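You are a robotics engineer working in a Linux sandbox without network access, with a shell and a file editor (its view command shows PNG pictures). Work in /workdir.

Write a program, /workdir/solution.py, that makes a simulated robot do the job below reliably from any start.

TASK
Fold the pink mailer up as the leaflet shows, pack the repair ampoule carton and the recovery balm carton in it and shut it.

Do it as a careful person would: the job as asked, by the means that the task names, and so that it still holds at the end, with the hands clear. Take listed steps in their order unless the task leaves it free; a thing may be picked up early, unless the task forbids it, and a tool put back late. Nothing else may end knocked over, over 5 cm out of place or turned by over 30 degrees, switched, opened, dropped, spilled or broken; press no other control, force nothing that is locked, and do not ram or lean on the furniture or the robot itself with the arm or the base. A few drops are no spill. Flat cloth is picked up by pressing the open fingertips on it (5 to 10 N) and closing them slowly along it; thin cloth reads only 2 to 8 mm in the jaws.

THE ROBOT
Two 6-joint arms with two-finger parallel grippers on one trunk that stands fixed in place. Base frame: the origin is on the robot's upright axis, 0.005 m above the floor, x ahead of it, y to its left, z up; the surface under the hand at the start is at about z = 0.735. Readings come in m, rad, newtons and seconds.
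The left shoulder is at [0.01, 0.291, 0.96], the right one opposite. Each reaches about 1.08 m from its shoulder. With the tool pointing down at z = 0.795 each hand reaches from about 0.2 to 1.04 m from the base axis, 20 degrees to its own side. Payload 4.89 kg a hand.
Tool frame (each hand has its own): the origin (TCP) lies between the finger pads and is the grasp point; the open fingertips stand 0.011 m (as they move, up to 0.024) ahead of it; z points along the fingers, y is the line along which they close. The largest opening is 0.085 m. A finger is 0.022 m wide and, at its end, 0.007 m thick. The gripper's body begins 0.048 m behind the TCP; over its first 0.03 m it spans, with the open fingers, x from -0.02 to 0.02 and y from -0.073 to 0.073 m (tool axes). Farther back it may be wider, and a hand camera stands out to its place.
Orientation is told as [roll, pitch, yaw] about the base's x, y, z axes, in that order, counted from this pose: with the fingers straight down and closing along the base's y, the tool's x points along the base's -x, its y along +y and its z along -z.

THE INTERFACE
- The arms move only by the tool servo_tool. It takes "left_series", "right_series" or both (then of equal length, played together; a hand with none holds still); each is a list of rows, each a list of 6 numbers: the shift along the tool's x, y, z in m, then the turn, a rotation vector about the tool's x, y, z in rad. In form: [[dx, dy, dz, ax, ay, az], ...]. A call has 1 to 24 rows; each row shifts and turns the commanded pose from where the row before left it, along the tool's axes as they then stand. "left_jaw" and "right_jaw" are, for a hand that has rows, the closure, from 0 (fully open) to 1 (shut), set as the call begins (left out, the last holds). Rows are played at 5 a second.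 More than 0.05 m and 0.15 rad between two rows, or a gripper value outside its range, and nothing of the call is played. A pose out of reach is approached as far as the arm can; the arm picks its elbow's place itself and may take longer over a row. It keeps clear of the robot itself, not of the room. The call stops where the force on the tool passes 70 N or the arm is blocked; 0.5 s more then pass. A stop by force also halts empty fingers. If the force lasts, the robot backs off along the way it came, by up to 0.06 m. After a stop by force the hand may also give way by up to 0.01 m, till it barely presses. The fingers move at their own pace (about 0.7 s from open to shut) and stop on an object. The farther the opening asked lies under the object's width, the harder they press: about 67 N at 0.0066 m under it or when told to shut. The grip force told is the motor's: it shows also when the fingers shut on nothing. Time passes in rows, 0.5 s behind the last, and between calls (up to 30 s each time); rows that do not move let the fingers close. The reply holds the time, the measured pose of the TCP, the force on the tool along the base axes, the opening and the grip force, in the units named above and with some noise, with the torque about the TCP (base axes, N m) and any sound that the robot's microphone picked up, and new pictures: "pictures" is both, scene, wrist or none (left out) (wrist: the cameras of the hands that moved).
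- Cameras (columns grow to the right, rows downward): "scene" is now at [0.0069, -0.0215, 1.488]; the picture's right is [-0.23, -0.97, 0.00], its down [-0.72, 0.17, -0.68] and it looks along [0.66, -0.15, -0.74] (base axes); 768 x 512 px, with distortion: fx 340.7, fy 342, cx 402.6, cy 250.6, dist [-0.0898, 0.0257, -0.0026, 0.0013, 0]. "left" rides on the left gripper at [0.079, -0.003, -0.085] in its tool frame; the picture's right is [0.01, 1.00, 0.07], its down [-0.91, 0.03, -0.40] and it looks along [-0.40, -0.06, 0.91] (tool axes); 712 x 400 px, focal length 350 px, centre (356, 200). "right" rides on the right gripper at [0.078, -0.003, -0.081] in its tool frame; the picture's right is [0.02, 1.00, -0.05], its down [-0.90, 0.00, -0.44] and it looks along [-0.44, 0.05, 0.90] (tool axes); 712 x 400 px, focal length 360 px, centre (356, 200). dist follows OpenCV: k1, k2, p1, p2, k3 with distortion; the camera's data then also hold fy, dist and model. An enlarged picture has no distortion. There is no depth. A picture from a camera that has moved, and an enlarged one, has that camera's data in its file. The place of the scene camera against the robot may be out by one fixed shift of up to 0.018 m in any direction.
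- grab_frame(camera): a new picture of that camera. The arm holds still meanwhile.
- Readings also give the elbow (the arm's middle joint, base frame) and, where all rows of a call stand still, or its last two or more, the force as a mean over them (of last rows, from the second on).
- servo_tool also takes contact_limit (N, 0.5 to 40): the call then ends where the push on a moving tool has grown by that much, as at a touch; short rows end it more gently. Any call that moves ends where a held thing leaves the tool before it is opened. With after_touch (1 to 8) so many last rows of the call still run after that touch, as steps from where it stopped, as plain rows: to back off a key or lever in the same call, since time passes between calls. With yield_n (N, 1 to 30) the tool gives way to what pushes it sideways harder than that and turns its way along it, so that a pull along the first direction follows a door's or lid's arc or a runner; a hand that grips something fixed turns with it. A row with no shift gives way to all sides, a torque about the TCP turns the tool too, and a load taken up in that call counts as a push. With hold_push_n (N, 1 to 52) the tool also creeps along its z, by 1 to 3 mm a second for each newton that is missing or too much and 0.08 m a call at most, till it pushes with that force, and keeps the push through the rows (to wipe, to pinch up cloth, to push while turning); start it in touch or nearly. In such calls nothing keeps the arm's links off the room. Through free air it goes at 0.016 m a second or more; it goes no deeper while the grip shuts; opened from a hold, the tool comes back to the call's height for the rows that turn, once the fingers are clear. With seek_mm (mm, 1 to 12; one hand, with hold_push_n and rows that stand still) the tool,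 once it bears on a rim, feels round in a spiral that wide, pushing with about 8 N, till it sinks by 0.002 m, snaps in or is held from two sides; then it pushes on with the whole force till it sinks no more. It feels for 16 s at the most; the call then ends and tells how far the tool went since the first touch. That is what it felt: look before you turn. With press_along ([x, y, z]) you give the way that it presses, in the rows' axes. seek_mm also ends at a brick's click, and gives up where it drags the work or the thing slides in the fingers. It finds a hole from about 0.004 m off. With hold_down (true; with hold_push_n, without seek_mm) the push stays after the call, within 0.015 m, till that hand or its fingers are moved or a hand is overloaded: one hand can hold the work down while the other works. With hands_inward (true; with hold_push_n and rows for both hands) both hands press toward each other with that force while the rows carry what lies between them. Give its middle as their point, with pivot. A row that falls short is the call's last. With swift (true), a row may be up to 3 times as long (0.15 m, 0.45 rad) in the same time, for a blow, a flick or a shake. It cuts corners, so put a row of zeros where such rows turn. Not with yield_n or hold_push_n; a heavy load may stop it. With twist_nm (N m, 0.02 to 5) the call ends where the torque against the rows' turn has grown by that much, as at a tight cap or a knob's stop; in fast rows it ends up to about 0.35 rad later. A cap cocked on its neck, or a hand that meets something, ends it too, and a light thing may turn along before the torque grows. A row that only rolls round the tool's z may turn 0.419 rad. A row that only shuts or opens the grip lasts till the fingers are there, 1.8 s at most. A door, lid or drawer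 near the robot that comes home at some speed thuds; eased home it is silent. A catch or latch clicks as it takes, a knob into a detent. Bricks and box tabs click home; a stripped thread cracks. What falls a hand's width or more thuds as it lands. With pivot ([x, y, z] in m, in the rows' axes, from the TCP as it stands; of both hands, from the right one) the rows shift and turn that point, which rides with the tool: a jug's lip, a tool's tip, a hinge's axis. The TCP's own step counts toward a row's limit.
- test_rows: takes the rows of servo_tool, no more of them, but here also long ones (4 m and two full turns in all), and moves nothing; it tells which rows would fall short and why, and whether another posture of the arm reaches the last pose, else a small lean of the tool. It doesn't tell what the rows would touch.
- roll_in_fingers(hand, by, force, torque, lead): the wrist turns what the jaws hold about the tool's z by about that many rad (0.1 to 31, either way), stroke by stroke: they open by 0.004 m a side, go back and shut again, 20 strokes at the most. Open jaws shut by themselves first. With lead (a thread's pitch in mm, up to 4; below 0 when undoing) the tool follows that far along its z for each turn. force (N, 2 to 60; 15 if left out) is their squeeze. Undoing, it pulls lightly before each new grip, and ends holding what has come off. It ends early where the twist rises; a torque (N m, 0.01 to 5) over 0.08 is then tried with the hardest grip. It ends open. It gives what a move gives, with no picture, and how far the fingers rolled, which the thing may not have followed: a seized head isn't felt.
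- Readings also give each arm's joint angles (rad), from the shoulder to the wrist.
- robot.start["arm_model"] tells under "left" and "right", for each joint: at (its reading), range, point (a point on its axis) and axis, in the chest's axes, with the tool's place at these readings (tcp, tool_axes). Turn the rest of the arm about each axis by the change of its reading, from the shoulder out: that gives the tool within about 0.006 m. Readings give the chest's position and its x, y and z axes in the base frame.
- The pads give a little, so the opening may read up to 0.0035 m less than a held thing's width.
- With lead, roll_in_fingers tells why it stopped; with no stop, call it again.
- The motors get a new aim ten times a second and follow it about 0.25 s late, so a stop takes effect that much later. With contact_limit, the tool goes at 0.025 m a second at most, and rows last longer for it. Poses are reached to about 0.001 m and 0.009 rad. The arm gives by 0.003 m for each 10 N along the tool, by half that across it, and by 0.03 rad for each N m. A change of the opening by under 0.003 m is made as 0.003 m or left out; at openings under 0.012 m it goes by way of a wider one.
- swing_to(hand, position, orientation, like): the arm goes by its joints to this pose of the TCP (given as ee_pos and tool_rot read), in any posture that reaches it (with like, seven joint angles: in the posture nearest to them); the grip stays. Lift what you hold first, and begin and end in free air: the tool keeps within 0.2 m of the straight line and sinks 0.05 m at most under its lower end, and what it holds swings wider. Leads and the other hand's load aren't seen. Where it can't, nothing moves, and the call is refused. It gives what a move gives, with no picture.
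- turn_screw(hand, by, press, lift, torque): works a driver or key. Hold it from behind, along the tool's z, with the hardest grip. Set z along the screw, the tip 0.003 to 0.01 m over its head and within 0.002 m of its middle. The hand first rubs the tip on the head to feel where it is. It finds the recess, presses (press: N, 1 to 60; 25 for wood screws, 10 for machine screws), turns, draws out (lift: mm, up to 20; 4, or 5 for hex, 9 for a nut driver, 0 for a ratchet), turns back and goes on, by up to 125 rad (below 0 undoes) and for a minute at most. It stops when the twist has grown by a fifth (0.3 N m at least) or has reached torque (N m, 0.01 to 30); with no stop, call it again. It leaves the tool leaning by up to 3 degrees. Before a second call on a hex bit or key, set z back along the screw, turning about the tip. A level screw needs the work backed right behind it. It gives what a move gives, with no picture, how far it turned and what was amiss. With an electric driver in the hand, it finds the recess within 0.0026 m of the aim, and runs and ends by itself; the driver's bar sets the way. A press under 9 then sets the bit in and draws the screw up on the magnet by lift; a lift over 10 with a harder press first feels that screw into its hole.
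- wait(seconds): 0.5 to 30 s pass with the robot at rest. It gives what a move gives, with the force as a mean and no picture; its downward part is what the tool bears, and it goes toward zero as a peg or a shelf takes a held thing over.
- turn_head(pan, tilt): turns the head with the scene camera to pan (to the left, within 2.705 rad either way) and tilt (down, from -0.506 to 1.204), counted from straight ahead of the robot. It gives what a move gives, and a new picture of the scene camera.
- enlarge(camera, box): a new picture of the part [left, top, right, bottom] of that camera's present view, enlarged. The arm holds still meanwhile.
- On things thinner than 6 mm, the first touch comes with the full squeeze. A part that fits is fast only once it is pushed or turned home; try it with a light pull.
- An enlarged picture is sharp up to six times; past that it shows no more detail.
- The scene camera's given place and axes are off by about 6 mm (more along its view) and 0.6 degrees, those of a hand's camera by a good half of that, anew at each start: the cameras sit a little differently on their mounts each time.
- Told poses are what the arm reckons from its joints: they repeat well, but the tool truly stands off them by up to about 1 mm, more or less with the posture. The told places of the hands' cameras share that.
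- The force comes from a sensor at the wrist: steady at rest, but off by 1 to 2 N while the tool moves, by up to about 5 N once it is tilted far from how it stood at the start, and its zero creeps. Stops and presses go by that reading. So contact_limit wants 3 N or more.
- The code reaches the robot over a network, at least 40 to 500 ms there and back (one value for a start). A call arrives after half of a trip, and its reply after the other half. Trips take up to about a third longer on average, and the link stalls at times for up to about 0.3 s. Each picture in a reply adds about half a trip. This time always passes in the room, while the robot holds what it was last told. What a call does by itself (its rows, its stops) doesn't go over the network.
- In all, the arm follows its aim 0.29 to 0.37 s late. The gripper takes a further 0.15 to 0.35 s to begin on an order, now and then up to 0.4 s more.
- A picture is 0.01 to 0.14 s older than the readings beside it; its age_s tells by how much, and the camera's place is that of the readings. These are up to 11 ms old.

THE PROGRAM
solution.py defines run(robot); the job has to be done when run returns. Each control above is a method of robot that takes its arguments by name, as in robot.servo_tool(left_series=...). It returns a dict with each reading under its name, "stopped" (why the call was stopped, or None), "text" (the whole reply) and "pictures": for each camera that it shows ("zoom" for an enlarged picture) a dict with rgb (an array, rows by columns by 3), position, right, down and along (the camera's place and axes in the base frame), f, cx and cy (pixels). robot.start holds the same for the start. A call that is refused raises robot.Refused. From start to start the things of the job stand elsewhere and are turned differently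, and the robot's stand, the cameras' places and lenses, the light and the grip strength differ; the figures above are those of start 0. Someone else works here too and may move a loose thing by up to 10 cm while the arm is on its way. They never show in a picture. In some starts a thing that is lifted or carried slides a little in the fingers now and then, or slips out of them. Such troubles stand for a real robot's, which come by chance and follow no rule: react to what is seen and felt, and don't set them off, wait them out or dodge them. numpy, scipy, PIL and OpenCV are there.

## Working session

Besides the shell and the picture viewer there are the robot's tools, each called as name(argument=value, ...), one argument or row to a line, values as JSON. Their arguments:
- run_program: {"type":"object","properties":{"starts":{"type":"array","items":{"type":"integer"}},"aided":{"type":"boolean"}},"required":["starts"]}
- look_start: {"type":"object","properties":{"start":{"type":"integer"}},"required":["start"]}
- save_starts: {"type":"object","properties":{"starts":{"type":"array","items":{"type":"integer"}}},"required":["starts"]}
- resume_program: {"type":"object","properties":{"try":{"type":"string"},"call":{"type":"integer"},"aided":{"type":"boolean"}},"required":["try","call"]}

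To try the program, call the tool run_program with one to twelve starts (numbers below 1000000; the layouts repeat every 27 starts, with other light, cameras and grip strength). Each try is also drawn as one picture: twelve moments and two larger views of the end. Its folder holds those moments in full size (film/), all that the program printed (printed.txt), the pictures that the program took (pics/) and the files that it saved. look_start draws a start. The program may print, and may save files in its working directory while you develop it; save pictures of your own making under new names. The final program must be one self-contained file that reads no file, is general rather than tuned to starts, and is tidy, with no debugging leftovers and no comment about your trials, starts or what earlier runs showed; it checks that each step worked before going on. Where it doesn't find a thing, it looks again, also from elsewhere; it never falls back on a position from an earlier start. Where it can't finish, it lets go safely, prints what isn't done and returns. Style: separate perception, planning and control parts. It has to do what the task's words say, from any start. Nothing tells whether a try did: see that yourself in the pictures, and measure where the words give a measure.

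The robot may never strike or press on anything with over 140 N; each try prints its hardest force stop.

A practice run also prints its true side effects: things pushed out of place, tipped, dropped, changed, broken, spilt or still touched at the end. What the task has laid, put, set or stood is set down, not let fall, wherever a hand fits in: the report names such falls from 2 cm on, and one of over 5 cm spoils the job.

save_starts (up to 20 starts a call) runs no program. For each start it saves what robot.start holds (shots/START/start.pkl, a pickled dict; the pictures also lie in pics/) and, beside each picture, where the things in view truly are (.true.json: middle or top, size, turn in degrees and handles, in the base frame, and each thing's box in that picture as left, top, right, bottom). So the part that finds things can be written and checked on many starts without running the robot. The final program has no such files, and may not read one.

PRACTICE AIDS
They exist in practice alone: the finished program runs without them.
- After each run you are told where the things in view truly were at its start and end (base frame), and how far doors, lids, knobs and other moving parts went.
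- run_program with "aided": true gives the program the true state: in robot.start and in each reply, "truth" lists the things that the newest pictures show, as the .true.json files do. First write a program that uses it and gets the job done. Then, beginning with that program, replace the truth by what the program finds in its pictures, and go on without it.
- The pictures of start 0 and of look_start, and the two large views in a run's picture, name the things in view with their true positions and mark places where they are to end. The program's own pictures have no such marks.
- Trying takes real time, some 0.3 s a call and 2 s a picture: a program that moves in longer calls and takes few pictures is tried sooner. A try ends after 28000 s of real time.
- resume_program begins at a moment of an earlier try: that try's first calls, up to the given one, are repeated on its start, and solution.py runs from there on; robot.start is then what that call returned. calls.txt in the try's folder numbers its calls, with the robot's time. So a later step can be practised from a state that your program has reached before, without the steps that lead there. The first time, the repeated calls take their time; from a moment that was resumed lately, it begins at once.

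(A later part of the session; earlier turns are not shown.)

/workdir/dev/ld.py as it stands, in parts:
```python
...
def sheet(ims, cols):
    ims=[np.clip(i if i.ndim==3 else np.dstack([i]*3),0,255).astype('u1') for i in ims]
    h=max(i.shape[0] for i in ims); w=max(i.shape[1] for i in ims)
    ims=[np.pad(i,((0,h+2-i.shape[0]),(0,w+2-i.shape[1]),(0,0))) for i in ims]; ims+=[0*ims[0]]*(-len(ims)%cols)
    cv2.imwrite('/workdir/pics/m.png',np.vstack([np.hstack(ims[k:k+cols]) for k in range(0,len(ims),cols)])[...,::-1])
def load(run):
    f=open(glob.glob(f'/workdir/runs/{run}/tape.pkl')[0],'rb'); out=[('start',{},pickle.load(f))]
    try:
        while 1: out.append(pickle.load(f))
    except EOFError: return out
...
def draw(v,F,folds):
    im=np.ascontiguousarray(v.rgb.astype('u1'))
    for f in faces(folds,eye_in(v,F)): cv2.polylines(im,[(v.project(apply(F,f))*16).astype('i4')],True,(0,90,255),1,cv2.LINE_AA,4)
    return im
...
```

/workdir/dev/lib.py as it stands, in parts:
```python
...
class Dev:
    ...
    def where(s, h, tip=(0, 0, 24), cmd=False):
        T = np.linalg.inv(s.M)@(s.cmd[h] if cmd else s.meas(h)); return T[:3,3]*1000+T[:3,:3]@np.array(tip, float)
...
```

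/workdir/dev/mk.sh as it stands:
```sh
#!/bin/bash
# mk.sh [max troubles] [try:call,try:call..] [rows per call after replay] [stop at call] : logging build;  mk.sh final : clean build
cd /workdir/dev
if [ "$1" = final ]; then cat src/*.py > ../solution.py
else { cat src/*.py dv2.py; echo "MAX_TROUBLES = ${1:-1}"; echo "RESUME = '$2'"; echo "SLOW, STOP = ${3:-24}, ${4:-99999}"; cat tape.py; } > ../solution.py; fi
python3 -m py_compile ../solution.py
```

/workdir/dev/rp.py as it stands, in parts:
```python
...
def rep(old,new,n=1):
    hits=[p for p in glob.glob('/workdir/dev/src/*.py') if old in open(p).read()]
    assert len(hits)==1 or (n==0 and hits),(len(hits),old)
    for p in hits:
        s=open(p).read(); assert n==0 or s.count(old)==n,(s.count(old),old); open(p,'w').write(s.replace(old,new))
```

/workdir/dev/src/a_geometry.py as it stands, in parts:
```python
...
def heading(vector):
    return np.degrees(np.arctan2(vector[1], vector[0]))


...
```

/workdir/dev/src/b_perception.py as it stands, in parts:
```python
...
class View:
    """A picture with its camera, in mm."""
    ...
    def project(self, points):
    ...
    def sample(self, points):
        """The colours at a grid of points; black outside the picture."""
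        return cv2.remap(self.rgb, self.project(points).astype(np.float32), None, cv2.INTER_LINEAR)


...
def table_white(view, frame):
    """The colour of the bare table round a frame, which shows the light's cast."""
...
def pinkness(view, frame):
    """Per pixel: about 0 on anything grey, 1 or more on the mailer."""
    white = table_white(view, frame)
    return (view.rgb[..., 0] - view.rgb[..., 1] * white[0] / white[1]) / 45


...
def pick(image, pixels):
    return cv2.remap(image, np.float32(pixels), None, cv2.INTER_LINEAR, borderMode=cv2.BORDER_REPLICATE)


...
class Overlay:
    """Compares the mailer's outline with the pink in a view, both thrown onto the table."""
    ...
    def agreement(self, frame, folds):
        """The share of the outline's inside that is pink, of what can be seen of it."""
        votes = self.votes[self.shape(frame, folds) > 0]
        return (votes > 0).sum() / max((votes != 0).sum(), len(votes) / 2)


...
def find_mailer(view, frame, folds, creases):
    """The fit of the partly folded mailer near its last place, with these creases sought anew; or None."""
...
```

```bash
cd /workdir/dev; sed -n 1,300p src/e_job.py
```

```text
class Job:
    """The leaflet's steps. Each checks its result and raises Failure if it has to be done again."""

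    def __init__(self, robot):
        self.arms = Arms(robot)
        self.eyes = Eyes(robot)
        self.frame = None       # of the mailer
        self.edge = None        # of the table
        self.place = None       # where the blank is to be folded
        self.swivel = 0         # by which the mailer is to be turned once it is held
        self.folds = {}         # the creases' angles, as last seen or as expected
        self.holder = None      # the hand that has the front wall
        self.locked = set()     # the sides whose tabs are in the floor
        self.way_back = {}      # for a hand with a carton, the path that puts it back
        self.berths = {}        # the side of the box in which each packed carton lies
        self.tuck = TUCK_FOLD   # how far the tuck flap is folded on its way in

    def steps(self):
        yield "find the mailer", self.survey
        yield "raise the back wall", self.raise_back_wall
        yield "raise the front wall", self.raise_front_wall
        for side in (RIGHT, LEFT):
            yield f"fold in the {HAND[side]} ears", partial(self.fold_ears, side)
        for side in SIDES:
            yield f"raise the {HAND[side]} outer wall", partial(self.raise_outer_wall, side)
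        for side in SIDES:
            yield f"lock the {HAND[side]} inner wall", partial(self.lock_inner_wall, side)
        for name in CARTONS:
            yield f"pack the {name}", partial(self.pack, name)
        yield "fold the tuck flap", self.fold_tuck
        for side in SIDES:
            yield f"fold the lid's {HAND[side]} wing", partial(self.fold_wing, side)
        yield "shut the lid", self.shut_lid

    # --- Moves and looks that all steps share

    def go(self, paths, jaws=None, **options):
        placed = {side: self.frame @ for_hand(side, np.array(path)) for side, path in paths.items()}
        return self.arms.move(placed, jaws, **options)

    def park(self, *sides):
        paths = {}
        for side in sides or SIDES:
            raised = for_hand(side, inverse(self.frame) @ self.arms.aim[side])
            raised[2, 3] = max(raised[2, 3], 140)
            paths[side] = [raised, PARKED]
        self.go(paths)
        self.arms.shed_drift(paths)

    def look(self, *creases):
        """Find the mailer again, and how far these creases are folded."""
        for margin in (50, 200):
            corners = apply(self.frame, np.vstack(faces(self.folds)))
            view = self.eyes.zoom(np.vstack([corners + margin * way for way in (U, -U, V, -V)]))
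            fit = find_mailer(view, self.frame, self.folds, creases)
            if fit:
                self.frame, self.folds = fit.frame, fit.folds
                return
        raise Failure("the mailer is not to be seen as expected")

    def expect(self, crease, least):
        if self.folds.get(crease, 0) < least:
            raise Failure(f"the {crease} crease stands at {self.folds.get(crease, 0):.0f} degrees")

    def pinch(self, side, name):
        self.arms.set_jaws({side: SHUT})
        if not 1.5 < self.arms.opening(side) < 6:
            raise Failure(f"the fingers missed the {name}")

    def hold(self, side):
        """Have this hand hold the front wall upright, taking it over from the other if need be."""
        if self.holder == side and self.arms.opening(side) > 1.5:
            return
        if self.holder and self.arms.opening(self.holder) < 1.5:
            raise Failure("the front wall slipped from the fingers")
        angle = 90 if self.holder or self.locked else min(self.folds.get("front", 0), FRONT_WALL_REST)
        near = on_front_wall(angle) @ BACKED_OFF
        self.go({side: [shift(z=np.interp(angle, (0, 90), (90, 40))) @ near, near]}, {side: WALL_GAP})
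        if not self.go({side: on_front_wall(angle)}, step=5, contact_limit=12):
            raise Failure("the fingers did not get round the front wall")
        self.pinch(side, "front wall")
        self.let_go()
        self.holder = side
        if angle < 89 and not self.go({side: arc(on_front_wall, angle, 90, step=3)}, contact_limit=35):
            raise Failure("the front wall does not come upright")
        self.folds["front"] = 90

    def let_go(self):
        side, self.holder = self.holder, None
        if side:
            self.arms.set_jaws({side: WALL_GAP})
            self.arms.move({side: self.arms.aim[side] @ BACKED_OFF}, step=25)
            self.park(side)

    def carry(self, frame):
        """Slide the held mailer to another place."""
        self.arms.move({self.holder: frame @ inverse(self.frame) @ self.arms.aim[self.holder]}, step=10)
        self.frame = frame

    def withdraw(self):
        """Put back what is carried, let go of the mailer and take the hands away."""
        if self.holder and not self.locked:
            self.folds["front"] = FRONT_WALL_REST
        way_back, self.way_back, self.holder = self.way_back, {}, None
        for side, path in way_back.items():
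            if self.arms.squeeze(side) > 5:
                self.arms.move({side: path[:-1]}, step=25)
                self.arms.move({side: path[-1]}, step=5, contact_limit=4)
        self.arms.set_jaws({side: min(OPEN, self.arms.opening(side) + 16) for side in SIDES})
        if self.frame is not None:
            self.park()

    # --- Finding things

    def survey(self):
        """Find the blank, feel the table's height, line up the cameras on the blank and choose where to work."""
        for pan in (None, 0.0, 0.5, -0.5):
            if pan is not None:
                self.eyes.turn_head(pan, 0.8)
            self.frame = find_blank(self.eyes.grab("scene"))
            if self.frame is not None:
                break
        else:
            raise Failure("no pink blank is in sight")

        self.go(both([on_side_flap(120), on_side_flap(30)]), both(SHUT))
        for side in SIDES:
            if self.go({side: on_side_flap(-30)}, step=5, contact_limit=4):
                raise Failure("the table was not felt under the blank")
        self.frame[2, 3] = np.mean([apply(self.arms.pose(side), HEEL)[2] for side in SIDES]) - 2 * SKIN - 0.5
        self.arms.lift(SIDES, 80)

        views, facing = [], shift(*self.frame[:3, 3]) @ turn(Z, -90)
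        for pose in (OVERVIEW, SIDE_VIEW, PARKED):
            self.arms.move({side: facing @ for_hand(side, pose) for side in SIDES}, both(OPEN))
            if pose is not PARKED:
                views += [self.eyes.grab(camera) for camera in HAND.values()]
        views.append(self.eyes.zoom(apply(self.frame, np.vstack(faces({})))))
        fit = line_up_cameras(views, self.frame)
        if not fit:
            raise Failure("the cameras disagree about the blank")
        self.frame, self.eyes.mounts = fit.frame, fit.mounts
        self.edge = find_table_edge(views[2:4], self.frame)
        if self.edge is None:
            raise Failure("the table's front edge is not in sight")

        views = self.hand_views()
        cartons = [self.spot_carton(name, views) or self.seek_carton(name) for name in CARTONS]
        self.place, self.swivel = work_place(self.edge, [carton.frame[:3, 3] for carton in cartons])

    def spot_carton(self, name, views):
        """The carton as the nearest of these cameras sees it, or None."""
        sights = [(view, find_carton(view, self.frame @ shift(y=100), CARTONS[name])) for view in views]
        sights = [(np.linalg.norm(eye_in(view, carton.frame)), carton) for view, carton in sights if carton]
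        return min(sights, key=lambda sight: sight[0])[1] if sights else None

    def seek_carton(self, name):
        for lookout in LOOKOUTS:
            self.go(both(lookout), both(OPEN))
            carton = self.spot_carton(name, self.hand_views())
            if carton:
                return carton
        raise Failure(f"the {name} is not in sight")

    def hand_views(self):
        return [self.eyes.grab(camera) for camera in HAND.values()]

    # --- Walls

    def slide_to_edge(self):
        for _ in range(4):
            way = inverse(self.frame) @ self.place
            (along, across), yaw = way[:2, 3], heading(way[:, 0])
            if abs(along) < 15 and abs(across) < 4 and abs(yaw) < 1.5:
                return
            ends = {side: pushing_end(side, way) for side in SIDES}
            self.go({side: [by_notch(end, 60), by_notch(end, 20)] for side, end in ends.items()}, both(SHUT))
            # A fingertip that does not bear on the table may climb onto the card, but a front notch overhangs.
            self.go({side: by_notch(end, 4 if end == BACK else 0.3) for side, end in ends.items()}, step=4)
            self.arms.press_down([side for side in SIDES if ends[side] == BACK], 5)
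            places = np.array([self.frame @ shift(part * along, part * across) @ turn(Z, part * yaw)
                               for part in np.linspace(0, 1, 8)])
            self.arms.move({side: places @ into_notch(side, end) @ inverse(self.frame) @ self.arms.aim[side]
                            for side, end in ends.items()}, step=8)
            self.arms.lift(SIDES, 30, step=15)
            self.frame = self.place
            self.park()
            self.look()
        raise Failure("the blank does not stay at the table's edge")

    def raise_back_wall(self):
        """Tip the blank over the table's edge, reach under its lid and fold it up from there."""
        if self.folds.get("back", 0) < 45:
            self.slide_to_edge()
            lifter = self.nearer_hand()
            presser = -lifter
            beside = shift(67) @ under_tuck(7)
            self.go({presser: [on_overhang(110), on_overhang(30)],
                     lifter: [shift(z=90) @ beside, shift(z=30) @ beside]}, both(SHUT))
            self.go({presser: [on_overhang(6), on_overhang(-10)], lifter: beside}, step=5)
            self.go({lifter: under_tuck(7)}, step=14)
            self.go({presser: on_overhang(5)}, step=3)
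            self.go({presser: [on_overhang(30), on_floor(30)]})
            self.go({presser: on_floor(7)}, step=8)
            self.arms.press_down([presser], 28)
            self.frame = self.frame @ shift(y=-3)
            self.go({lifter: arc(under_tuck, 7, 138, 66, 138, 66, 138, 60)})
            self.go({lifter: [shift(72) @ under_tuck(60), shift(190) @ under_tuck(60)],
                     presser: [on_floor(15), shift(0, -30) @ on_floor(40)]})
            self.folds["back"] = 65
            self.park()
            self.look("back")
        self.expect("back", 45)

    def nearer_hand(self):
        return min(SIDES, key=lambda side: stretch(side, self.frame @ for_hand(side, under_tuck(7))))

    def raise_front_wall(self):
        """Push the overhanging wall up from below, then take hold of it and fold it past upright."""
        presser = self.nearer_hand()
        lifter = -presser
        if self.folds.get("front", 0) < 35:
            start = 8 if self.folds.get("front", 0) > 20 else -24
            below = under_front_wall(start)
            if start < 0 and apply(inverse(self.edge), self.frame[:3, 3])[1] > EDGE_DISTANCE + 8:
                self.slide_to_edge()
            self.go({presser: [shift(100, 0, 0) @ on_floor_from_side(110), on_floor_from_side(30)]}, {presser: SHUT})
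            self.go({presser: on_floor_from_side(7)}, step=8)
            self.arms.press_down([presser], 38)
            self.go({lifter: [shift(0, -28, 100) @ below, shift(0, -28) @ below, below]}, {lifter: SHUT})
            self.go({lifter: [*arc(under_front_wall, start, 105, 40), shift(0, -50, 10) @ under_front_wall(40)]})
            self.go({presser: [on_floor_from_side(30), shift(100) @ on_floor_from_side(110)]})
            self.folds["front"] = 50
            self.park()
            self.look("front")
            self.expect("front", 35)
        self.hold(lifter)
        self.go({lifter: arc(on_front_wall, 90, 120, 90)})
        self.carry(self.frame @ shift(y=12) @ turn(Z, self.swivel))
        self.swivel = 0
        self.look("front")
        self.expect("front", 70)

    def fold_ears(self, side):
        self.hold(-side)
        for ear in (partial(behind_ear, BACK, self.folds["back"]), partial(behind_ear, FRONT, 90)):
            self.go({side: [shift(40, 0, 70) @ ear(-25, 75), shift(z=35) @ ear(-25, 75), ear(-35)]}, {side: SHUT})
            self.go({side: [*arc(ear, -35, *[164, 165, 75] * 3, step=13), shift(70, 0, 15) @ ear(75)]})
        ears = [f"{HAND[side]} {end} ear" for end in ("front", "back")]
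        self.folds.update(dict.fromkeys(ears, 82))
        self.park(side)
        self.look("back", *ears)
        for name in ears:
            self.expect(name, 40)

    def raise_outer_wall(self, side):
        """Tilt the mailer until the side flap leaves the table, shovel under it and lift it."""
        holder, name = -side, HAND[side] + " outer"
        self.hold(holder)
        held = for_hand(holder, inverse(self.frame) @ self.arms.aim[holder])
        foot, tilt = (92, 8.5) if self.folds.get(HAND[holder] + " outer", 0) > 20 else (222, 6)

        def tilted(angle):
            return turn(V, angle, (foot, 0, 0)) @ held

        def leaning(angle):
            return turn(U, angle, (0, -HALF_DEPTH, SKIN)) @ held

        self.go({side: [scoop(250, 110), scoop(245, 40)]}, {side: OPEN})
        self.go({holder: arc(tilted, 0, tilt, step=1.5), side: scoop(235, 10)})
        self.go({side: scoop(203, 10)}, step=12)
        self.go({holder: arc(tilted, tilt, 0, step=1.5) + arc(leaning, 0, 25)})
        self.go({side: arc(under_side_flap, 5, 100)})
        self.go({side: [*arc(under_side_flap, 100, 30, step=10), shift(110) @ under_side_flap(30)]})
        self.go({holder: arc(leaning, 25, 0)})
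        self.folds[name] = 40
        self.park(side)
        self.look(name, "back")
        self.expect(name, 12)

    def roll_inner_wall(self, side):
        if HAND[side] + " inner" in self.folds:
            start = round_rolled_wall(20)
            self.go({side: [shift(50, 0, 100) @ start, shift(45) @ start]}, {side: ROLL_GAP})
            path = [start, *arc(round_rolled_wall, 20, 90), astride_side_wall(ROLL_GAP, 54, 0)]
        else:
            lifting = partial(under_side_flap, radius=107, blade=UPPER_NAIL)
            start = lifting(7)
            self.go({side: [shift(45, 0, 100) @ start, shift(40) @ start, start, *arc(lifting, 7, 85, 62)]}, {side: SHUT})
            self.arms.set_jaws({side: ROLL_GAP})
            path = arc(over_wall_top, -10, 110, step=10)
        self.go({side: [*path, shift(8) @ astride_side_wall(ROLL_GAP, 48, 0)]}, step=7)
        self.folds.update({HAND[side] + " top": 50, HAND[side] + " inner": 62})

    def seat_tabs(self, side):
        """Squeeze the walls together, no harder than needed, and drag the inner one down till it clicks."""
        for gap, height, lean in PINCHES:
            self.go({side: astride_side_wall(gap, height, lean)}, {side: gap}, step=4, rest=1)
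        for tighter in (4.9, *[SHUT] * 8):
            gap = self.arms.opening(side)
```

```bash
cd /workdir/dev; sed -n 300,560p src/e_job.py; cat dv2.py tape.py sm.sh lg.sh lk2.py
```

```text
            gap = self.arms.opening(side)
            if gap < SQUEEZED or self.arms.clicks:
                break
            self.go({side: rocking(gap)}, {side: tighter})
        for _ in range(5):
            if self.arms.clicks or self.arms.force(side)[2] > 30:
                break
            self.arms.lift([side], -6, step=2, rest=1)
        self.go({side: astride_side_wall(gap, 16, 0)}, step=6)
        self.arms.set_jaws({side: 26})
        self.go({side: on_wall_top(95)})
        self.arms.set_jaws({side: SHUT})
        self.go({side: on_wall_top(68)})
        self.go({side: on_wall_top(42)}, step=2, contact_limit=15 if self.arms.clicks else 40)
        self.go({side: on_wall_top(110)})

    def lock_inner_wall(self, side):
        """Roll the inner wall over the ears and press its tabs into the floor's slots."""
        other, outer = -side, HAND[side] + " outer"
        ears = partial(on_ears, self.folds[HAND[other] + " back ear"])
        if other in self.locked:
            self.hold(other)
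        else:
            self.hold(side)
            back = np.clip(self.folds["back"], 35, 80)
            self.go({other: [ears(back, 150), ears(back, 74)]}, {other: EARS_GAP})
            self.go({other: [ears(back), *arc(ears, back, 90), shift(z=-3) @ ears(90)]}, step=3)
            self.let_go()

        self.arms.clicks = 0
        for _ in range(3):
            if not self.arms.clicks:
                self.roll_inner_wall(side)
                self.seat_tabs(side)
        if not self.holder:
            self.go({other: shift(0, -10, 60) @ ears(90)}, step=10)
        self.let_go()
        if self.arms.clicks:
            self.locked.add(side)
            parts = ("outer", "top", "inner", "front ear", "back ear")
            self.folds.update(dict.fromkeys(["front", "back", *(f"{HAND[side]} {part}" for part in parts)], 89))
        self.park()
        self.look(outer)
        if self.folds[outer] < 75 or not self.arms.clicks:
            self.locked.discard(side)
            raise Failure("the tabs did not click into the floor")

    # --- Cartons

    def is_packed(self, name):
        view = self.eyes.zoom(apply(self.frame, np.vstack(faces(self.folds))))
        return shows_inside(view, self.frame, CARTONS[name])

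    def look_closely(self, side, name, carton):
        """A near view that shows the carton whole, and the carton as seen in it."""
        for slant in SLANTS:
            self.arms.move({side: carton.frame @ carton_view(side, carton, slant)}, {side: OPEN})
            view = self.eyes.grab(HAND[side])
            seen = find_carton(view, carton.frame, CARTONS[name], NEARBY)
            if seen and is_whole(seen):
                return view, seen
            carton = seen or carton
        raise Failure(f"the {name} is not to be seen where it was")

    def pick_up(self, name):
        carton = self.seek_carton(name)
        side = RIGHT if apply(inverse(self.frame), carton.frame[:3, 3])[0] > 0 else LEFT
        self.park(-side)
        for sighting in range(5):
            before = carton
            view, carton = self.look_closely(side, name, before)
            if coincide(carton, before):
                carton = measure_across(view, carton, CARTONS[name])
                grip = carton.frame @ carton_grip(side, carton)
                self.arms.move({side: shift(z=24) @ grip}, {side: carton.width + 24}, step=30)
                if sighting > 2 or has_stayed(carton, view, self.eyes.grab(HAND[side])):
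                    break
        else:
            raise Failure(f"the {name} does not stay under the hand")
        if not self.arms.move({side: grip}, step=5, contact_limit=6):
            raise Failure(f"the fingers did not get round the {name}")
        if not self.arms.grip_gently(side, carton.width):
            raise Failure(f"the fingers closed beside the {name}")
        return side, carton

    def pack(self, name):
        """Lay the carton in crosswise, lining the box up by a light push on its lid."""
        if name in self.berths and self.is_packed(name):
            return
        hand, carton = self.pick_up(name)
        taken = [side for other, side in self.berths.items() if other != name]
        side = self.berths[name] = -taken[0] if taken else hand
        grip = carton_grip(hand, carton)

        def over_berth(push, height):
            return self.frame @ berth(side, carton, push, height) @ grip

        beside = [self.frame @ shift(hand * 230, -25, height) @ grip for height in (12, 85)]
        route = [carton.frame @ grip, shift(z=12) @ carton.frame @ grip, *beside, over_berth(-25, 85), over_berth(-8, 74)]
        self.way_back = {hand: route[::-1]}
        self.arms.move({hand: route}, step=30, carrying=True)
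        for push in (1, -1.5, 4, 8):
            self.arms.move({hand: [over_berth(4, 72), over_berth(push, 72)]}, step=5, carrying=True)
            snug = max(push, 3)
            lowering = [over_berth(push, 55), over_berth(snug, 40), over_berth(snug, 1)]
            self.arms.move({hand: lowering}, step=5, carrying=True, contact_limit=4)
            if self.arms.pose(hand)[2, 3] < over_berth(0, 18)[2, 3]:
                break
        else:
            raise Failure(f"the {name} did not go down to the box's floor")
        self.way_back = {}
        self.arms.set_jaws({hand: self.arms.opening(hand) + 6})
        self.arms.move({hand: [over_berth(snug, 25), over_berth(0, 80)]}, step=20)
        self.park()
        self.look()
        if not self.is_packed(name):
            raise Failure(f"the {name} is not to be seen in the box")

    # --- Lid

    def fold_tuck(self):
        """One hand keeps the lid upright while the other folds its tuck flap."""
        side = self.nearer_hand()
        self.go({side: on_lid_side(85), -side: [shift(150, -20) @ on_tuck(-25), shift(110) @ on_tuck(-25)]},
                {side: WALL_GAP, -side: SHUT})
        self.go({side: on_lid_side()}, step=15)
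        self.pinch(side, "lid")
        self.go({-side: [on_tuck(-25), *arc(on_tuck, -25, 105, 106, 35, step=12), shift(200, 0, 10) @ on_tuck(35)]})
        self.arms.set_jaws({side: WALL_GAP})
        self.go({side: on_lid_side(85)})
        self.folds["tuck"] = TUCK_REST
        self.park()
        self.look("tuck")
        self.expect("tuck", 30)

    def fold_wing(self, side):
        """Fold the wing flat onto the lid twice, so that it springs back no farther than square."""
        name, start = HAND[side] + " wing", behind_wing(-25)
        self.hold(-side)
        self.go({side: [shift(90, -40, 30) @ start, shift(70) @ start, start]}, {side: WING_GAP})
        for angle in (-25, 60):
            self.go({side: arc(behind_wing, angle, 140, step=12)})
            self.go({side: astride_lid(30)}, {side: 30}, step=8)
            self.go({side: astride_lid(WING_PINCH)}, {side: WING_PINCH}, step=5, rest=3)
            self.arms.set_jaws({side: WING_GAP})
            self.go({side: arc(behind_wing, 135, 60, step=13)})
        self.go({side: shift(90, 0, 30) @ behind_wing(60)})
        self.folds[name] = 95
        self.park(side)
        self.look(name)
        self.expect(name, 65)

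    def lead_tuck_in(self, side, lid):
        """Take the lid and its tuck flap between the fingers and turn them down as one."""
        def turned(start, end):
            return [astride_tuck(angle, angle, self.tuck) for angle in (start, *sweep(start, end, 3))]

        self.go({side: arc(partial(over_tuck, lid), 20, self.tuck - 4)})
        self.go({side: turned(lid, lid)}, {side: TUCK_PINCH})
        self.go({side: turned(lid, 45)})
        reached = 66 if self.go({side: turned(45, 66)}, contact_limit=8) else 52
        self.go({side: arc(partial(astride_tuck, reached), reached, 0, step=5)})
        if sticks_out(self.eyes.grab(HAND[side]), self.frame) or reached < TUCKED:
            self.tuck += 4
            self.release_lid(side)
            raise Failure("the tuck flap did not pass the front wall")

    def release_lid(self, side):
        self.arms.lift([side], 30, step=2)
        self.go({side: shift(z=140) @ astride_tuck(90), -side: [behind_box(15), shift(70) @ behind_box(15)]})
        self.park()

    def press_lid(self, force):
        """Whether the lid goes all the way down under that force, with the other hand backing the box."""
        side, lid = self.nearer_hand(), self.folds["lid"]
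        above = shift(z=25) @ over_tuck(lid, 20) if lid < TUCKED else astride_tuck(50)
        self.folds = with_lid_at(self.folds, 90)
        self.go({side: [shift(150, 0, 30) @ above, shift(z=20) @ above, above],
                 -side: [shift(130, 0, 60) @ behind_box(15), shift(70) @ behind_box(15), behind_box(12)]},
                {side: TUCK_GAP, -side: SHUT})
        self.go({-side: behind_box(-1.5)}, step=4)
        if lid < TUCKED:
            self.lead_tuck_in(side, lid)
        self.go({side: astride_tuck(66)}, {side: TUCK_PINCH}, step=7, rest=1)
        missed = self.go({side: arc(astride_tuck, 66, 111, step=3)}, contact_limit=force)
        short = self.arms.pose(side)[2, 3] - (self.frame @ astride_tuck(90))[2, 3]
        self.release_lid(side)
        if missed:
            raise Failure("the fingers missed the lid")
        self.look()
        return short < 4

    def settle_cartons(self):
        """Tip the box back between two fingers, so that the cartons slide out from under the tuck flap."""
        self.go(both([shift(z=80) @ beside_box(25), beside_box(12)]), both(SHUT))
        self.go(both([beside_box(-3.5), *arc(partial(beside_box, -3.5), 0, 32, 0), beside_box(8)]), step=4)
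        self.park()
        self.look()

    def look_at_lid(self):
        side = self.nearer_hand()
        self.go({side: LID_VIEW}, {side: OPEN})
        overlay = Overlay(self.eyes.grab(HAND[side]), self.frame)
        self.folds = overlay.best_lid(self.frame, self.folds)
        self.park(side)
        if overlay.agreement(self.frame, self.folds) < 0.8:
            raise Failure("the box is not to be seen from the side")

    def shut_lid(self):
        if self.holder:
            self.carry(clear_of_edge(self.frame, self.edge))
            self.let_go()
            self.look()
        self.look_at_lid()
        if not self.press_lid(10):
            self.settle_cartons()
            self.look_at_lid()
            self.press_lid(30)
        self.look_at_lid()
        self.expect("lid", 84)


def run(robot):
    job = Job(robot)
    steps = list(job.steps())
    for index, (name, step) in enumerate(steps):
        for attempt in range(5):
            try:
                if attempt and index:
                    job.look("front", "back")
                step()
                break
            except (Failure, robot.Refused) as trouble:
                print(f"Trouble trying to {name}: {trouble}")
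                with suppress(Failure, robot.Refused):
                    job.withdraw()
        else:
            print("Not done: " + "; ".join(name for name, _ in steps[index:]))
            return
    print("The mailer is folded, packed and shut.")


# ---- dev logging (truth is only printed, never used)
np.set_printoptions(suppress=True, linewidth=200, precision=1)
import inspect as _ins, time as _time
_SHORT = lambda n: ''.join(w[0] for w in n.split()[2:]).upper() if n.split()[-1] != 'wing' else n.split()[2][0].upper()+'Wg'
class _Spy:
    def __init__(s, robot):
        s.r = robot; s.start = robot.start; s.Refused = robot.Refused; s.old = {}; s.note(robot.start); s.f = open('log.txt', 'w'); s.job = None
    def note(s, r): s.seen = {t['name']: t for t in r.get('truth') or []}
    def log(s, *a): print(s.r.count, *a, file=s.f, flush=True)
    def true_frame(s):
        d = s.seen; t = d['pink mailer']; c = np.array(t['centre'])*1000; M = shift(*c)@turn(Z, t['yaw'])
        L = {'front wall': (0,-54), 'back wall': (0,54), 'left outer wall': (-90.7,0), 'right outer wall': (90.7,0)}
        for k, g in (('left', -1), ('right', 1)):
            if abs(d.get(f'pink mailer {k} outer wall', {}).get('now', 9)) < 1: L[k+' wall top'] = (g*153.7, 0); L[k+' inner wall'] = (g*160.7, 0)
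        A = [(0,0)]; B = [c[:2]]
        for n, p in L.items():
            if 'pink mailer '+n in d: A.append(p); B.append(np.array(d['pink mailer '+n]['pivot'][:2])*1000)
        A = np.array(A)@[1,1j]; B = np.array(B)@[1,1j]
        if len(A) > 3:
            w = ((B-B.mean())*(A-A.mean()).conj()).sum(); w /= abs(w); o = B.mean()-w*A.mean()
            M = shift(o.real, o.imag, c[2]) @ turn(Z, np.degrees(np.angle(w)))
        return M
    def state(s):
        A = {_SHORT(n): t['now'] for n, t in sorted(s.seen.items()) if 'now' in t and 'mailer' in n}
        ch = {n: v for n, v in A.items() if abs(v-s.old.get(n, 0)) > 2.5}; s.old.update(ch); o = ' '.join(f"{n}={v:.0f}" for n, v in ch.items())
        if 'pink mailer' in s.seen and s.job and s.job.frame is not None:
            D = inverse(s.job.frame)@s.true_frame(); o += f" @{D[0,3]:.0f},{D[1,3]:.0f},{D[2,3]-2:.0f} y{heading(D[:,0]):.1f}".replace('-0,','0,').replace('-0 ','0 ')
            if s.seen['pink mailer']['tilt']: o += f" t{s.seen['pink mailer']['tilt']}"
        return o
    def __getattr__(s, name):
        def call(**kw):
            r = getattr(s.r, name)(**kw); s.note(r)
            if name == 'servo_tool':
                fr = next((f for f in _ins.stack(0)[1:] if f.function not in ('move','go','lift','set_jaws')))
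                odd = [l for l in r['text'].split('\n') if not l.startswith(('time_s','left_','right_','chest','head pan','stopped','stops so')) and 'joints allow' not in l]
                if r['stopped']: odd.insert(0, 'STOP ' + r['stopped'][11:70])
                odd = ' | '.join(odd).replace(', approached as far as the arm can','').replace(' (1 is at the shoulder)','')
                R = s.job.frame[:3,:3].T if s.job.frame is not None else np.eye(3)
                s.log(f'{fr.function[-12:]}:{fr.lineno-fr.frame.f_code.co_firstlineno}', *[f"{h[0]}{','.join(str(int(round(x))) for x in R@r[h+'_force'])} w{1000*r[h+'_width']:.0f}" for h in ('left','right') if h+'_series' in kw or np.linalg.norm(r[h+'_force']) > 6], s.state(), '!'+odd[:170] if odd else '')
                if 'reach' in odd: print(s.r.count, fr.function, odd[:150])
            return r
        return call
_look = Job.look
def _look2(self, *c):
    spy = self.arms.robot; before = spy.__dict__.get('lastfolds', {})
    try: _look(self, *c)
    finally: spy.log('LOOK', ' '.join(f"{k.replace('left ','l').replace('right ','r').replace(' ','')}:{v:.0f}" for k, v in self.folds.items() if k in c or abs(v-before.get(k,0)) > 3), spy.state()); spy.lastfolds = dict(self.folds)
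Job.look = _look2
_init = Job.__init__
def _init2(self, robot): _init(self, robot); robot.job = self
Job.__init__ = _init2
_withdraw = Job.withdraw
def _withdraw2(self):
    spy = self.arms.robot; spy.log('TROUBLE', _sys.exc_info()[1]); spy.troubles = spy.__dict__.get('troubles', 0)+1; print('at call', spy.r.count)
    if spy.troubles > MAX_TROUBLES: raise KeyboardInterrupt
    _withdraw(self)
Job.withdraw = _withdraw2
_run0 = run
def run(robot):
    with suppress(KeyboardInterrupt): _run0(_Spy(robot))
_fm = find_mailer
def find_mailer(view, frame, folds, creases):
    with open('looks.pkl', 'ab') as f: _pk.dump((dict(vars(view), rgb=view.rgb.astype('u1')), frame, dict(folds), creases), f)
    return _fm(view, frame, folds, creases)
_lal = Job.look_at_lid
def _lal2(self):
    _lal(self); self.arms.robot.log('LOOK LID', self.folds['lid'], 'true', self.arms.robot.seen.get('pink mailer lid', {}).get('now'))
Job.look_at_lid = _lal2

# ---- dev harness: record replies, replay the first N on a resumed try
import pickle as _pk, sys as _sys, io as _io
class Tape:
    def __init__(s, robot, src, n):
        s._r = robot; s.Refused = robot.Refused; s._old = []; s.count = 0; s._out = _sys.stdout
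        s._f = open('tape.pkl', 'wb'); s.start = robot.start
        if src:
            f = open(f'/workdir/runs/{src}/tape.pkl', 'rb'); s.start = _pk.load(f)
            s._old = [_pk.load(f) for _ in range(n)]; _sys.stdout = _io.StringIO()
        _pk.dump(dict(s.start), s._f)
    def __getattr__(s, name):
        def call(**kw):
            s.count += 1
            if s.count > STOP: raise KeyboardInterrupt
            if s._old:
                nm, k, r = s._old.pop(0)
                same = nm == name and k.keys() == kw.keys() and all(k[a] == kw[a] or (np.shape(k[a]) == np.shape(kw[a]) and not isinstance(k[a], str) and np.allclose(k[a], kw[a], atol=2e-5)) for a in k)
                if not same: print('REPLAY DIFFERS at', s.count, nm, name, file=s._out)
                if not s._old: _sys.stdout = s._out
            else:
                try: r = getattr(s._r, name)(**kw)
                except s.Refused as e: r = str(e)
            _pk.dump((name, kw, r), s._f); s._f.flush()
            if isinstance(r, str): raise s.Refused(r)
            return r
        return call
_run = run
def run(robot):
    global RESUME
    cands = [c.split(':') for c in RESUME.split(',') if c]; RESUME = ('', 0)
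    for t, n in cands:
        when = float(open(f'/workdir/runs/{t}/calls.txt').read().split('\n')[int(n)-1].split()[1])
        if abs(when-robot.start['time_s']) < 0.3: RESUME = (t, int(n))
    assert RESUME[0] or robot.start['time_s'] < 5
    _run(Tape(robot, *RESUME))

_move0 = Arms.move
def move(self, *a, **k):
    global MAX_ROWS
    if self.robot.r.count >= RESUME[1]: MAX_ROWS = SLOW
    return _move0(self, *a, **k)
Arms.move = move
#!/bin/bash
for r in /workdir/runs/$1*; do echo == $r; grep -E "LOOK|TROUB|!" $r/log.txt | grep -v -E "survey:13|pack:.*changed" | cut -c1-150; done
#!/bin/bash
# lg.sh run_startS from [to]
d=/workdir/runs/$1; [ -d $d ] || d=$(ls -d $d* | head -1)
awk -v a=${2:-0} -v b=${3:-9999} '$1>=a && $1<=b' $d/log.txt | grep -v -E "press_down:(2|4) " | cut -c1-150
from ld import *
import sys, pickle
from multiprocessing import Pool
def one(run):
    f=open(f'/workdir/runs/{run}/looks.pkl','rb'); out=[]
    while 1:
        try: d,frame,folds,cr=pickle.load(f)
        except EOFError: return out
        v=View.__new__(View); v.__dict__.update(d); v.rgb=v.rgb.astype('f4')
        fit=find_mailer(v,frame,folds,cr)
        out.append((run,len(out),cr,None if not fit else (fit.frame[:2,3].round().tolist(),round(heading(fit.frame[:,0])),[round(fit.folds[c]) for c in cr])))
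for r in sys.argv[1:]:
    for o in one(r): print(*o)
```

```bash
cd /workdir/dev; cat ld.py; ./sm.sh 067_start35 | tail -20; cat > /tmp/t35.py <<'E'
from ld import *
import pickle
f=open('/workdir/runs/067_start35/looks.pkl','rb'); L=[]
while 1:
    try: L.append(pickle.load(f))
    except EOFError: break
print(len(L))
for i,(d,frame,folds,cr) in enumerate(L):
    v=View.__new__(View); v.__dict__.update(d); v.rgb=v.rgb.astype('f4')
    fit=find_mailer(v,frame,folds,cr)
    o=Overlay(v,frame)
    print(i,cr, None if not fit else (round(fit.misfit,2), round(o.agreement(fit.frame,fit.folds),2)), round(o.agreement(frame,folds),2), table_white(v,frame))
E
cp /tmp/t35.py t35.py; python3 t35.py
```

```text
import pickle, json, glob
exec(''.join(open(f).read() for f in sorted(glob.glob('/workdir/dev/src/*.py'))))
np.set_printoptions(suppress=True,precision=2,linewidth=200)
def shot(i):
    s=pickle.load(open(f'/workdir/shots/{i}/start.pkl','rb')); T={}
    for c in ('left','right','scene'): T.update({t['name']:t for t in json.load(open(f'/workdir/shots/{i}/pics/000_{c}.true.json'))['things']})
    m=T['pink mailer']; return s,T,shift(*1000*np.array(m['centre'])-(0,0,2))@turn(Z,m['yaw'])
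def sheet(ims, cols):
    ims=[np.clip(i if i.ndim==3 else np.dstack([i]*3),0,255).astype('u1') for i in ims]
    h=max(i.shape[0] for i in ims); w=max(i.shape[1] for i in ims)
    ims=[np.pad(i,((0,h+2-i.shape[0]),(0,w+2-i.shape[1]),(0,0))) for i in ims]; ims+=[0*ims[0]]*(-len(ims)%cols)
    cv2.imwrite('/workdir/pics/m.png',np.vstack([np.hstack(ims[k:k+cols]) for k in range(0,len(ims),cols)])[...,::-1])
def load(run):
    f=open(glob.glob(f'/workdir/runs/{run}/tape.pkl')[0],'rb'); out=[('start',{},pickle.load(f))]
    try:
        while 1: out.append(pickle.load(f))
    except EOFError: return out
def views(T):
    return [View(p, 'scene' if c=='zoom' else c) for n,k,r in T[1:] if not isinstance(r,str) for c,p in (r.get('pictures') or {}).items()]
def draw(v,F,folds):
    im=np.ascontiguousarray(v.rgb.astype('u1'))
    for f in faces(folds,eye_in(v,F)): cv2.polylines(im,[(v.project(apply(F,f))*16).astype('i4')],True,(0,90,255),1,cv2.LINE_AA,4)
    return im
def truth(r,n): return next((t for t in r.get('truth',[]) if t['name']==n),None)
def tframe(r): m=truth(r,'pink mailer'); return shift(*1000*np.array(m['centre'])-(0,0,2))@turn(Z,m['yaw'])
119 seat_tabs:3 l0,1,1 w31 LIW=49 @1,1,0 y0.4 !STOP row 4 (left hand): the held thing left the tool; the comman
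124 seat_tabs:3 l0,0,0 w14 LIW=109 LWT=70 @0,1,0 y0.4 !STOP row 3 (left hand): the held thing left the tool; the comman
129 seat_tabs:12 l-2,-3,16 w10 r-1,0,12 w28 LIW=100 LWT=80 @-1,1,0 y0.4 !heard: click, click
135 seat_tabs:18 l0,0,1 w0 LIW=86 LWT=93 @-1,1,0 y0.4 !STOP row 6 (left hand): the force on the tool changed by as much
139 LOOK back:89 rwing:-4 tuck:2 lfrontear:89 lbackear:89 louter:89 ltop:89 linner:89  @1,-1,0 y0.4
152 seat_tabs:3 r-1,0,0 w14 RIW=99 RWT=80 @1,-1,0 y-0.3 !STOP row 3 (right hand): the held thing left the tool; the comma | heard: click, click
161 seat_tabs:18 r-1,0,2 w0 RIW=89 RWT=90 @-1,0,0 y0.3 !STOP row 7 (right hand): the force on the tool changed by as muc
166 LOOK rfrontear:89 rbackear:89 router:88 rtop:89 rinner:89  @0,-1,0 y0.5
185 LOOK   @0,-1,0 y0.8
205 LOOK   @1,-1,0 y0.1
215 LOOK rwing:1 tuck:50  @1,-1,0 y0.6
232 LOOK lwing:95  @0,-1,0 y-0.0
252 LOOK rwing:95  @2,1,0 y-0.2
252 TROUBLE the mailer is not to be seen as expected
256 LOOK back:89 front:90  @8,7,0 y-2.1
256 TROUBLE the mailer is not to be seen as expected
260 LOOK back:89 front:90  @8,7,0 y-2.1
260 TROUBLE the mailer is not to be seen as expected
264 LOOK back:89 front:90  @8,7,0 y-2.1
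264 TROUBLE the mailer is not to be seen as expected
22
0 () (np.float64(0.21), np.float64(0.98)) 0.97 [183.43 177.94 194.95]
1 ('back',) (np.float64(0.39), np.float64(0.98)) 0.95 [186.9  180.62 198.39]
2 ('front',) (np.float64(0.76), np.float64(0.97)) 0.97 [185.97 179.6  197.29]
3 ('front',) (np.float64(0.44), np.float64(0.96)) 0.96 [184.59 178.63 196.53]
4 ('back', 'right front ear', 'right back ear') (np.float64(0.43), np.float64(0.96)) 0.95 [184.41 178.27 196.46]
5 ('back', 'left front ear', 'left back ear') (np.float64(0.41), np.float64(0.96)) 0.95 [186.   180.36 197.94]
6 ('left outer', 'back') (np.float64(0.46), np.float64(0.96)) 0.95 [185.52 179.98 197.71]
7 ('right outer', 'back') (np.float64(0.4), np.float64(0.95)) 0.95 [183.67 177.98 195.45]
8 ('left outer',) (np.float64(0.52), np.float64(0.95)) 0.95 [185.94 179.36 196.93]
9 ('right outer',) (np.float64(0.51), np.float64(0.96)) 0.94 [186.69 180.   197.52]
10 () (np.float64(0.58), np.float64(0.95)) 0.95 [187.48 180.91 198.2 ]
11 () (np.float64(0.6), np.float64(0.91)) 0.91 [187.25 180.53 197.9 ]
12 ('tuck',) (np.float64(0.44), np.float64(0.88)) 0.86 [187.94 181.05 198.16]
13 ('left wing',) (np.float64(0.43), np.float64(0.86)) 0.86 [188.44 181.94 199.  ]
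14 ('right wing',) None 0.41 [187.14 180.72 197.93]
15 ('right wing',) None 0.4 [186.46 180.06 197.79]
16 ('front', 'back') None 0.55 [187.87 181.13 198.25]
17 ('front', 'back') None 0.53 [188.5  181.72 198.95]
18 ('front', 'back') None 0.54 [187.84 181.1  198.05]
19 ('front', 'back') None 0.53 [188.38 181.71 198.97]
20 ('front', 'back') None 0.55 [187.81 181.07 198.06]
21 ('front', 'back') None 0.53 [188.21 181.52 198.77]
```

```bash
cd /workdir/dev; cat > t35.py <<'E'
from ld import *
import pickle
f=open('/workdir/runs/067_start35/looks.pkl','rb'); L=[]
while 1:
    try: L.append(pickle.load(f))
    except EOFError: break
ims=[]
for i in (13,14,16):
    d,frame,folds,cr=L[i]
    v=View.__new__(View); v.__dict__.update(d); v.rgb=v.rgb.astype('f4')
    ims+= [cv2.resize(draw(v,frame,folds),None,fx=.6,fy=.6), cv2.resize(np.clip(pinkness(v,frame),0,2).astype('f4')*127,None,fx=.6,fy=.6)]
sheet(ims,2)
T=load('067_start35')
for t in T[-1][2]['truth']: print(t['name'],t.get('now'))
E
python3 t35.py
```

```text
pink mailer None
repair ampoule carton None
pink mailer inside None
recovery balm carton None
pink mailer right lid wing 13.1
pink mailer right wall top 90.7
pink mailer left lid wing 95.4
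pink mailer left wall top 78.5
pink mailer right front ear 89.5
pink mailer right outer wall 89.6
pink mailer right inner wall 88.6
pink mailer left front ear 89.5
pink mailer right back ear 89.5
pink mailer left outer wall 89.7
pink mailer left inner wall 100.7
pink mailer left back ear 89.5
```

View /workdir/pics/m.png

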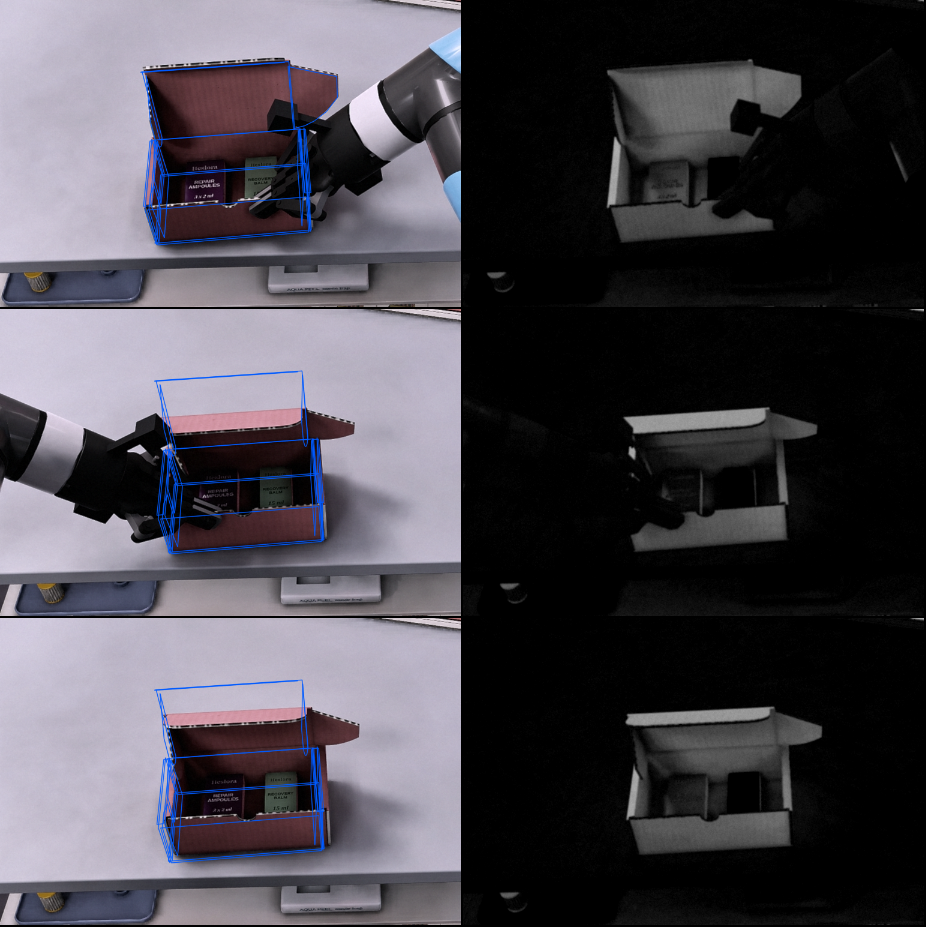

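```bash
cd /workdir/dev; cat rp.py; cat > lk3.py <<'E'
from ld import *
import sys, pickle, glob, os
from multiprocessing import Pool
def one(run):
    f=open(f'{run}/looks.pkl','rb'); out=[]
    while 1:
        try: d,frame,folds,cr=pickle.load(f)
        except EOFError: return out
        v=View.__new__(View); v.__dict__.update(d); v.rgb=v.rgb.astype('f4')
        fit=find_mailer(v,frame,folds,cr)
        out.append((os.path.basename(run),len(out),cr,None if not fit else (fit.frame[:2,3],heading(fit.frame[:,0]),np.array([fit.folds[c] for c in cr]),Overlay(v,frame).agreement(fit.frame,fit.folds),fit.misfit,fit.folds.get('lid',0))))
runs=[r for p in sys.argv[2:] for r in sorted(glob.glob(f'/workdir/runs/{p}*')) if os.path.exists(r+'/looks.pkl')]
cv2.setNumThreads(1)
with Pool(os.cpu_count()) as p: R=sum(p.map(one,runs),[])
pickle.dump(R,open(f'/tmp/{sys.argv[1]}.pkl','wb'))
print(len(R),'none',[(r[0],r[1]) for r in R if not r[3]]); a=np.array([r[3][3] for r in R if r[3]]); print('agreement',np.sort(a)[:12])
E
cat > lkc.py <<'E'
import pickle,sys,numpy as np
np.set_printoptions(suppress=True,precision=1,linewidth=200)
A,B=[pickle.load(open(f'/tmp/{n}.pkl','rb')) for n in sys.argv[1:3]]
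for a,b in zip(A,B):
    if (a[3] is None)!=(b[3] is None) or a[3] and (np.abs(a[3][0]-b[3][0]).max()>1 or abs(a[3][1]-b[3][1])>0.6 or (np.abs(a[3][2]-b[3][2])>6).any()):
        print(a[:3], *[x[3] and (x[3][0],round(x[3][1],1),x[3][2],np.array(x[3][3:])*[100,10,1]) for x in (a,b)])
E
nproc; time OMP_NUM_THREADS=1 python3 lk3.py a 064 067
```

```text
import glob
def rep(old,new,n=1):
    hits=[p for p in glob.glob('/workdir/dev/src/*.py') if old in open(p).read()]
    assert len(hits)==1 or (n==0 and hits),(len(hits),old)
    for p in hits:
        s=open(p).read(); assert n==0 or s.count(old)==n,(s.count(old),old); open(p,'w').write(s.replace(old,new))
2
257 none [('067_start35', 14), ('067_start35', 15), ('067_start35', 16), ('067_start35', 17), ('067_start35', 18), ('067_start35', 19), ('067_start35', 20), ('067_start35', 21)]
agreement [0.8  0.81 0.82 0.83 0.85 0.85 0.85 0.85 0.86 0.86 0.86 0.86]
real	0m56.682s
user	1m39.665s
sys	0m1.806s
```

```bash
cd /workdir/dev; python3 - <<'E'
from rp import rep
rep('''        pink = np.float32(np.clip(pinkness(view, frame), 0, 1))
        hidden = view.sample(points).max(-1) < 45
        self.votes = np.float32(np.where(hidden, 0, 2 * pick(pink, view.project(points)) - 1))
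''','''        pink = np.float32(np.clip(pinkness(view, frame), 0, 1))
        light = view.sample(points).max(-1)
        unshaded = np.minimum(pick(pink, view.project(points)) / np.clip(light / 130, 0.4, 1), 1)
        self.votes = np.float32(np.where(light < 45, 0, 2 * unshaded - 1))
''')
E
time OMP_NUM_THREADS=1 python3 lk3.py b 064 067; python3 lkc.py a b
```

```text
257 none [('067_start35', 14), ('067_start35', 15)]
agreement [0.81 0.81 0.81 0.82 0.82 0.83 0.83 0.84 0.84 0.86 0.86 0.87]
('064_start27', 12, ('tuck',)) (array([ 630.1, -172. ]), np.float64(-91.3), array([48.1]), array([88.5, 10.7,  2.7])) (array([ 630.2, -172.6]), np.float64(-90.6), array([51.3]), array([89.2, 11.2,  1.3]))
('064_start31', 2, ('front',)) (array([653.1,   0.2]), np.float64(-88.9), array([51.3]), array([97.9,  4.2, -0.4])) (array([654.7,   0.3]), np.float64(-88.9), array([68.7]), array([98.1,  4.2, -2.2]))
('064_start32', 16, ()) (array([ 708.9, -109.2]), np.float64(-87.1), array([], dtype=float64), array([91.5, 12.3, 93.8])) (array([ 709.1, -107.4]), np.float64(-87.0), array([], dtype=float64), array([90.7, 10.7, 91.2]))
('067_start29', 2, ('front',)) (array([629.7, -10.3]), np.float64(-95.5), array([64.9]), array([98.2,  3.9, -1.8])) (array([627.3,  -9.8]), np.float64(-95.5), array([51.3]), array([98.4,  6.2,  0.4]))
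('067_start35', 16, ('front', 'back')) None (array([658.1, -61.7]), np.float64(-103.3), array([ 90.3, 102.9]), array([81.3, 11.6,  3.5]))
('067_start35', 17, ('front', 'back')) None (array([658.9, -62.1]), np.float64(-103.5), array([ 86.5, 104.5]), array([83. , 14.2,  1.5]))
('067_start35', 18, ('front', 'back')) None (array([658.1, -61.8]), np.float64(-103.3), array([ 86.3, 103.1]), array([81.4, 11.1,  3.1]))
('067_start35', 19, ('front', 'back')) None (array([659.1, -62. ]), np.float64(-103.5), array([ 87.4, 104.3]), array([83. , 13.4,  1.8]))
('067_start35', 20, ('front', 'back')) None (array([658.1, -61.6]), np.float64(-103.4), array([ 90.4, 103.1]), array([81.7, 11.3,  3.1]))
('067_start35', 21, ('front', 'back')) None (array([659.1, -62. ]), np.float64(-103.6), array([ 86.7, 104.7]), array([81.9, 13.2,  1.2]))
('067_start36', 2, ('front',)) (array([702. , -37.6]), np.float64(-98.1), array([49.]), array([98.1,  3.7, -0.9])) (array([702.4, -38. ]), np.float64(-98.0), array([97.5]), array([98.1,  4. , -1.6]))
real	0m56.348s
user	1m39.055s
sys	0m1.398s
```

```bash
cd /workdir/dev; grep -n "unshaded" src/*.py; python3 - <<'E'
from rp import rep
rep('''        pink = np.float32(np.clip(pinkness(view, frame), 0, 1))
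        light = view.sample(points).max(-1)
        unshaded = np.minimum(pick(pink, view.project(points)) / np.clip(light / 130, 0.4, 1), 1)
        self.votes = np.float32(np.where(light < 45, 0, 2 * unshaded - 1))
''','''        pink = np.float32(np.clip(pinkness(view, frame), 0, 1))
        hidden = view.sample(points).max(-1) < 45
        self.votes = np.float32(np.where(hidden, 0, 2 * pick(pink, view.project(points)) - 1))
''')
E
grep -c unshaded src/b_perception.py; ./mk.sh 4 && echo built
```

```text
src/b_perception.py:86:        unshaded = np.minimum(pick(pink, view.project(points)) / np.clip(light / 130, 0.4, 1), 1)
src/b_perception.py:87:        self.votes = np.float32(np.where(light < 45, 0, 2 * unshaded - 1))
0
built
```

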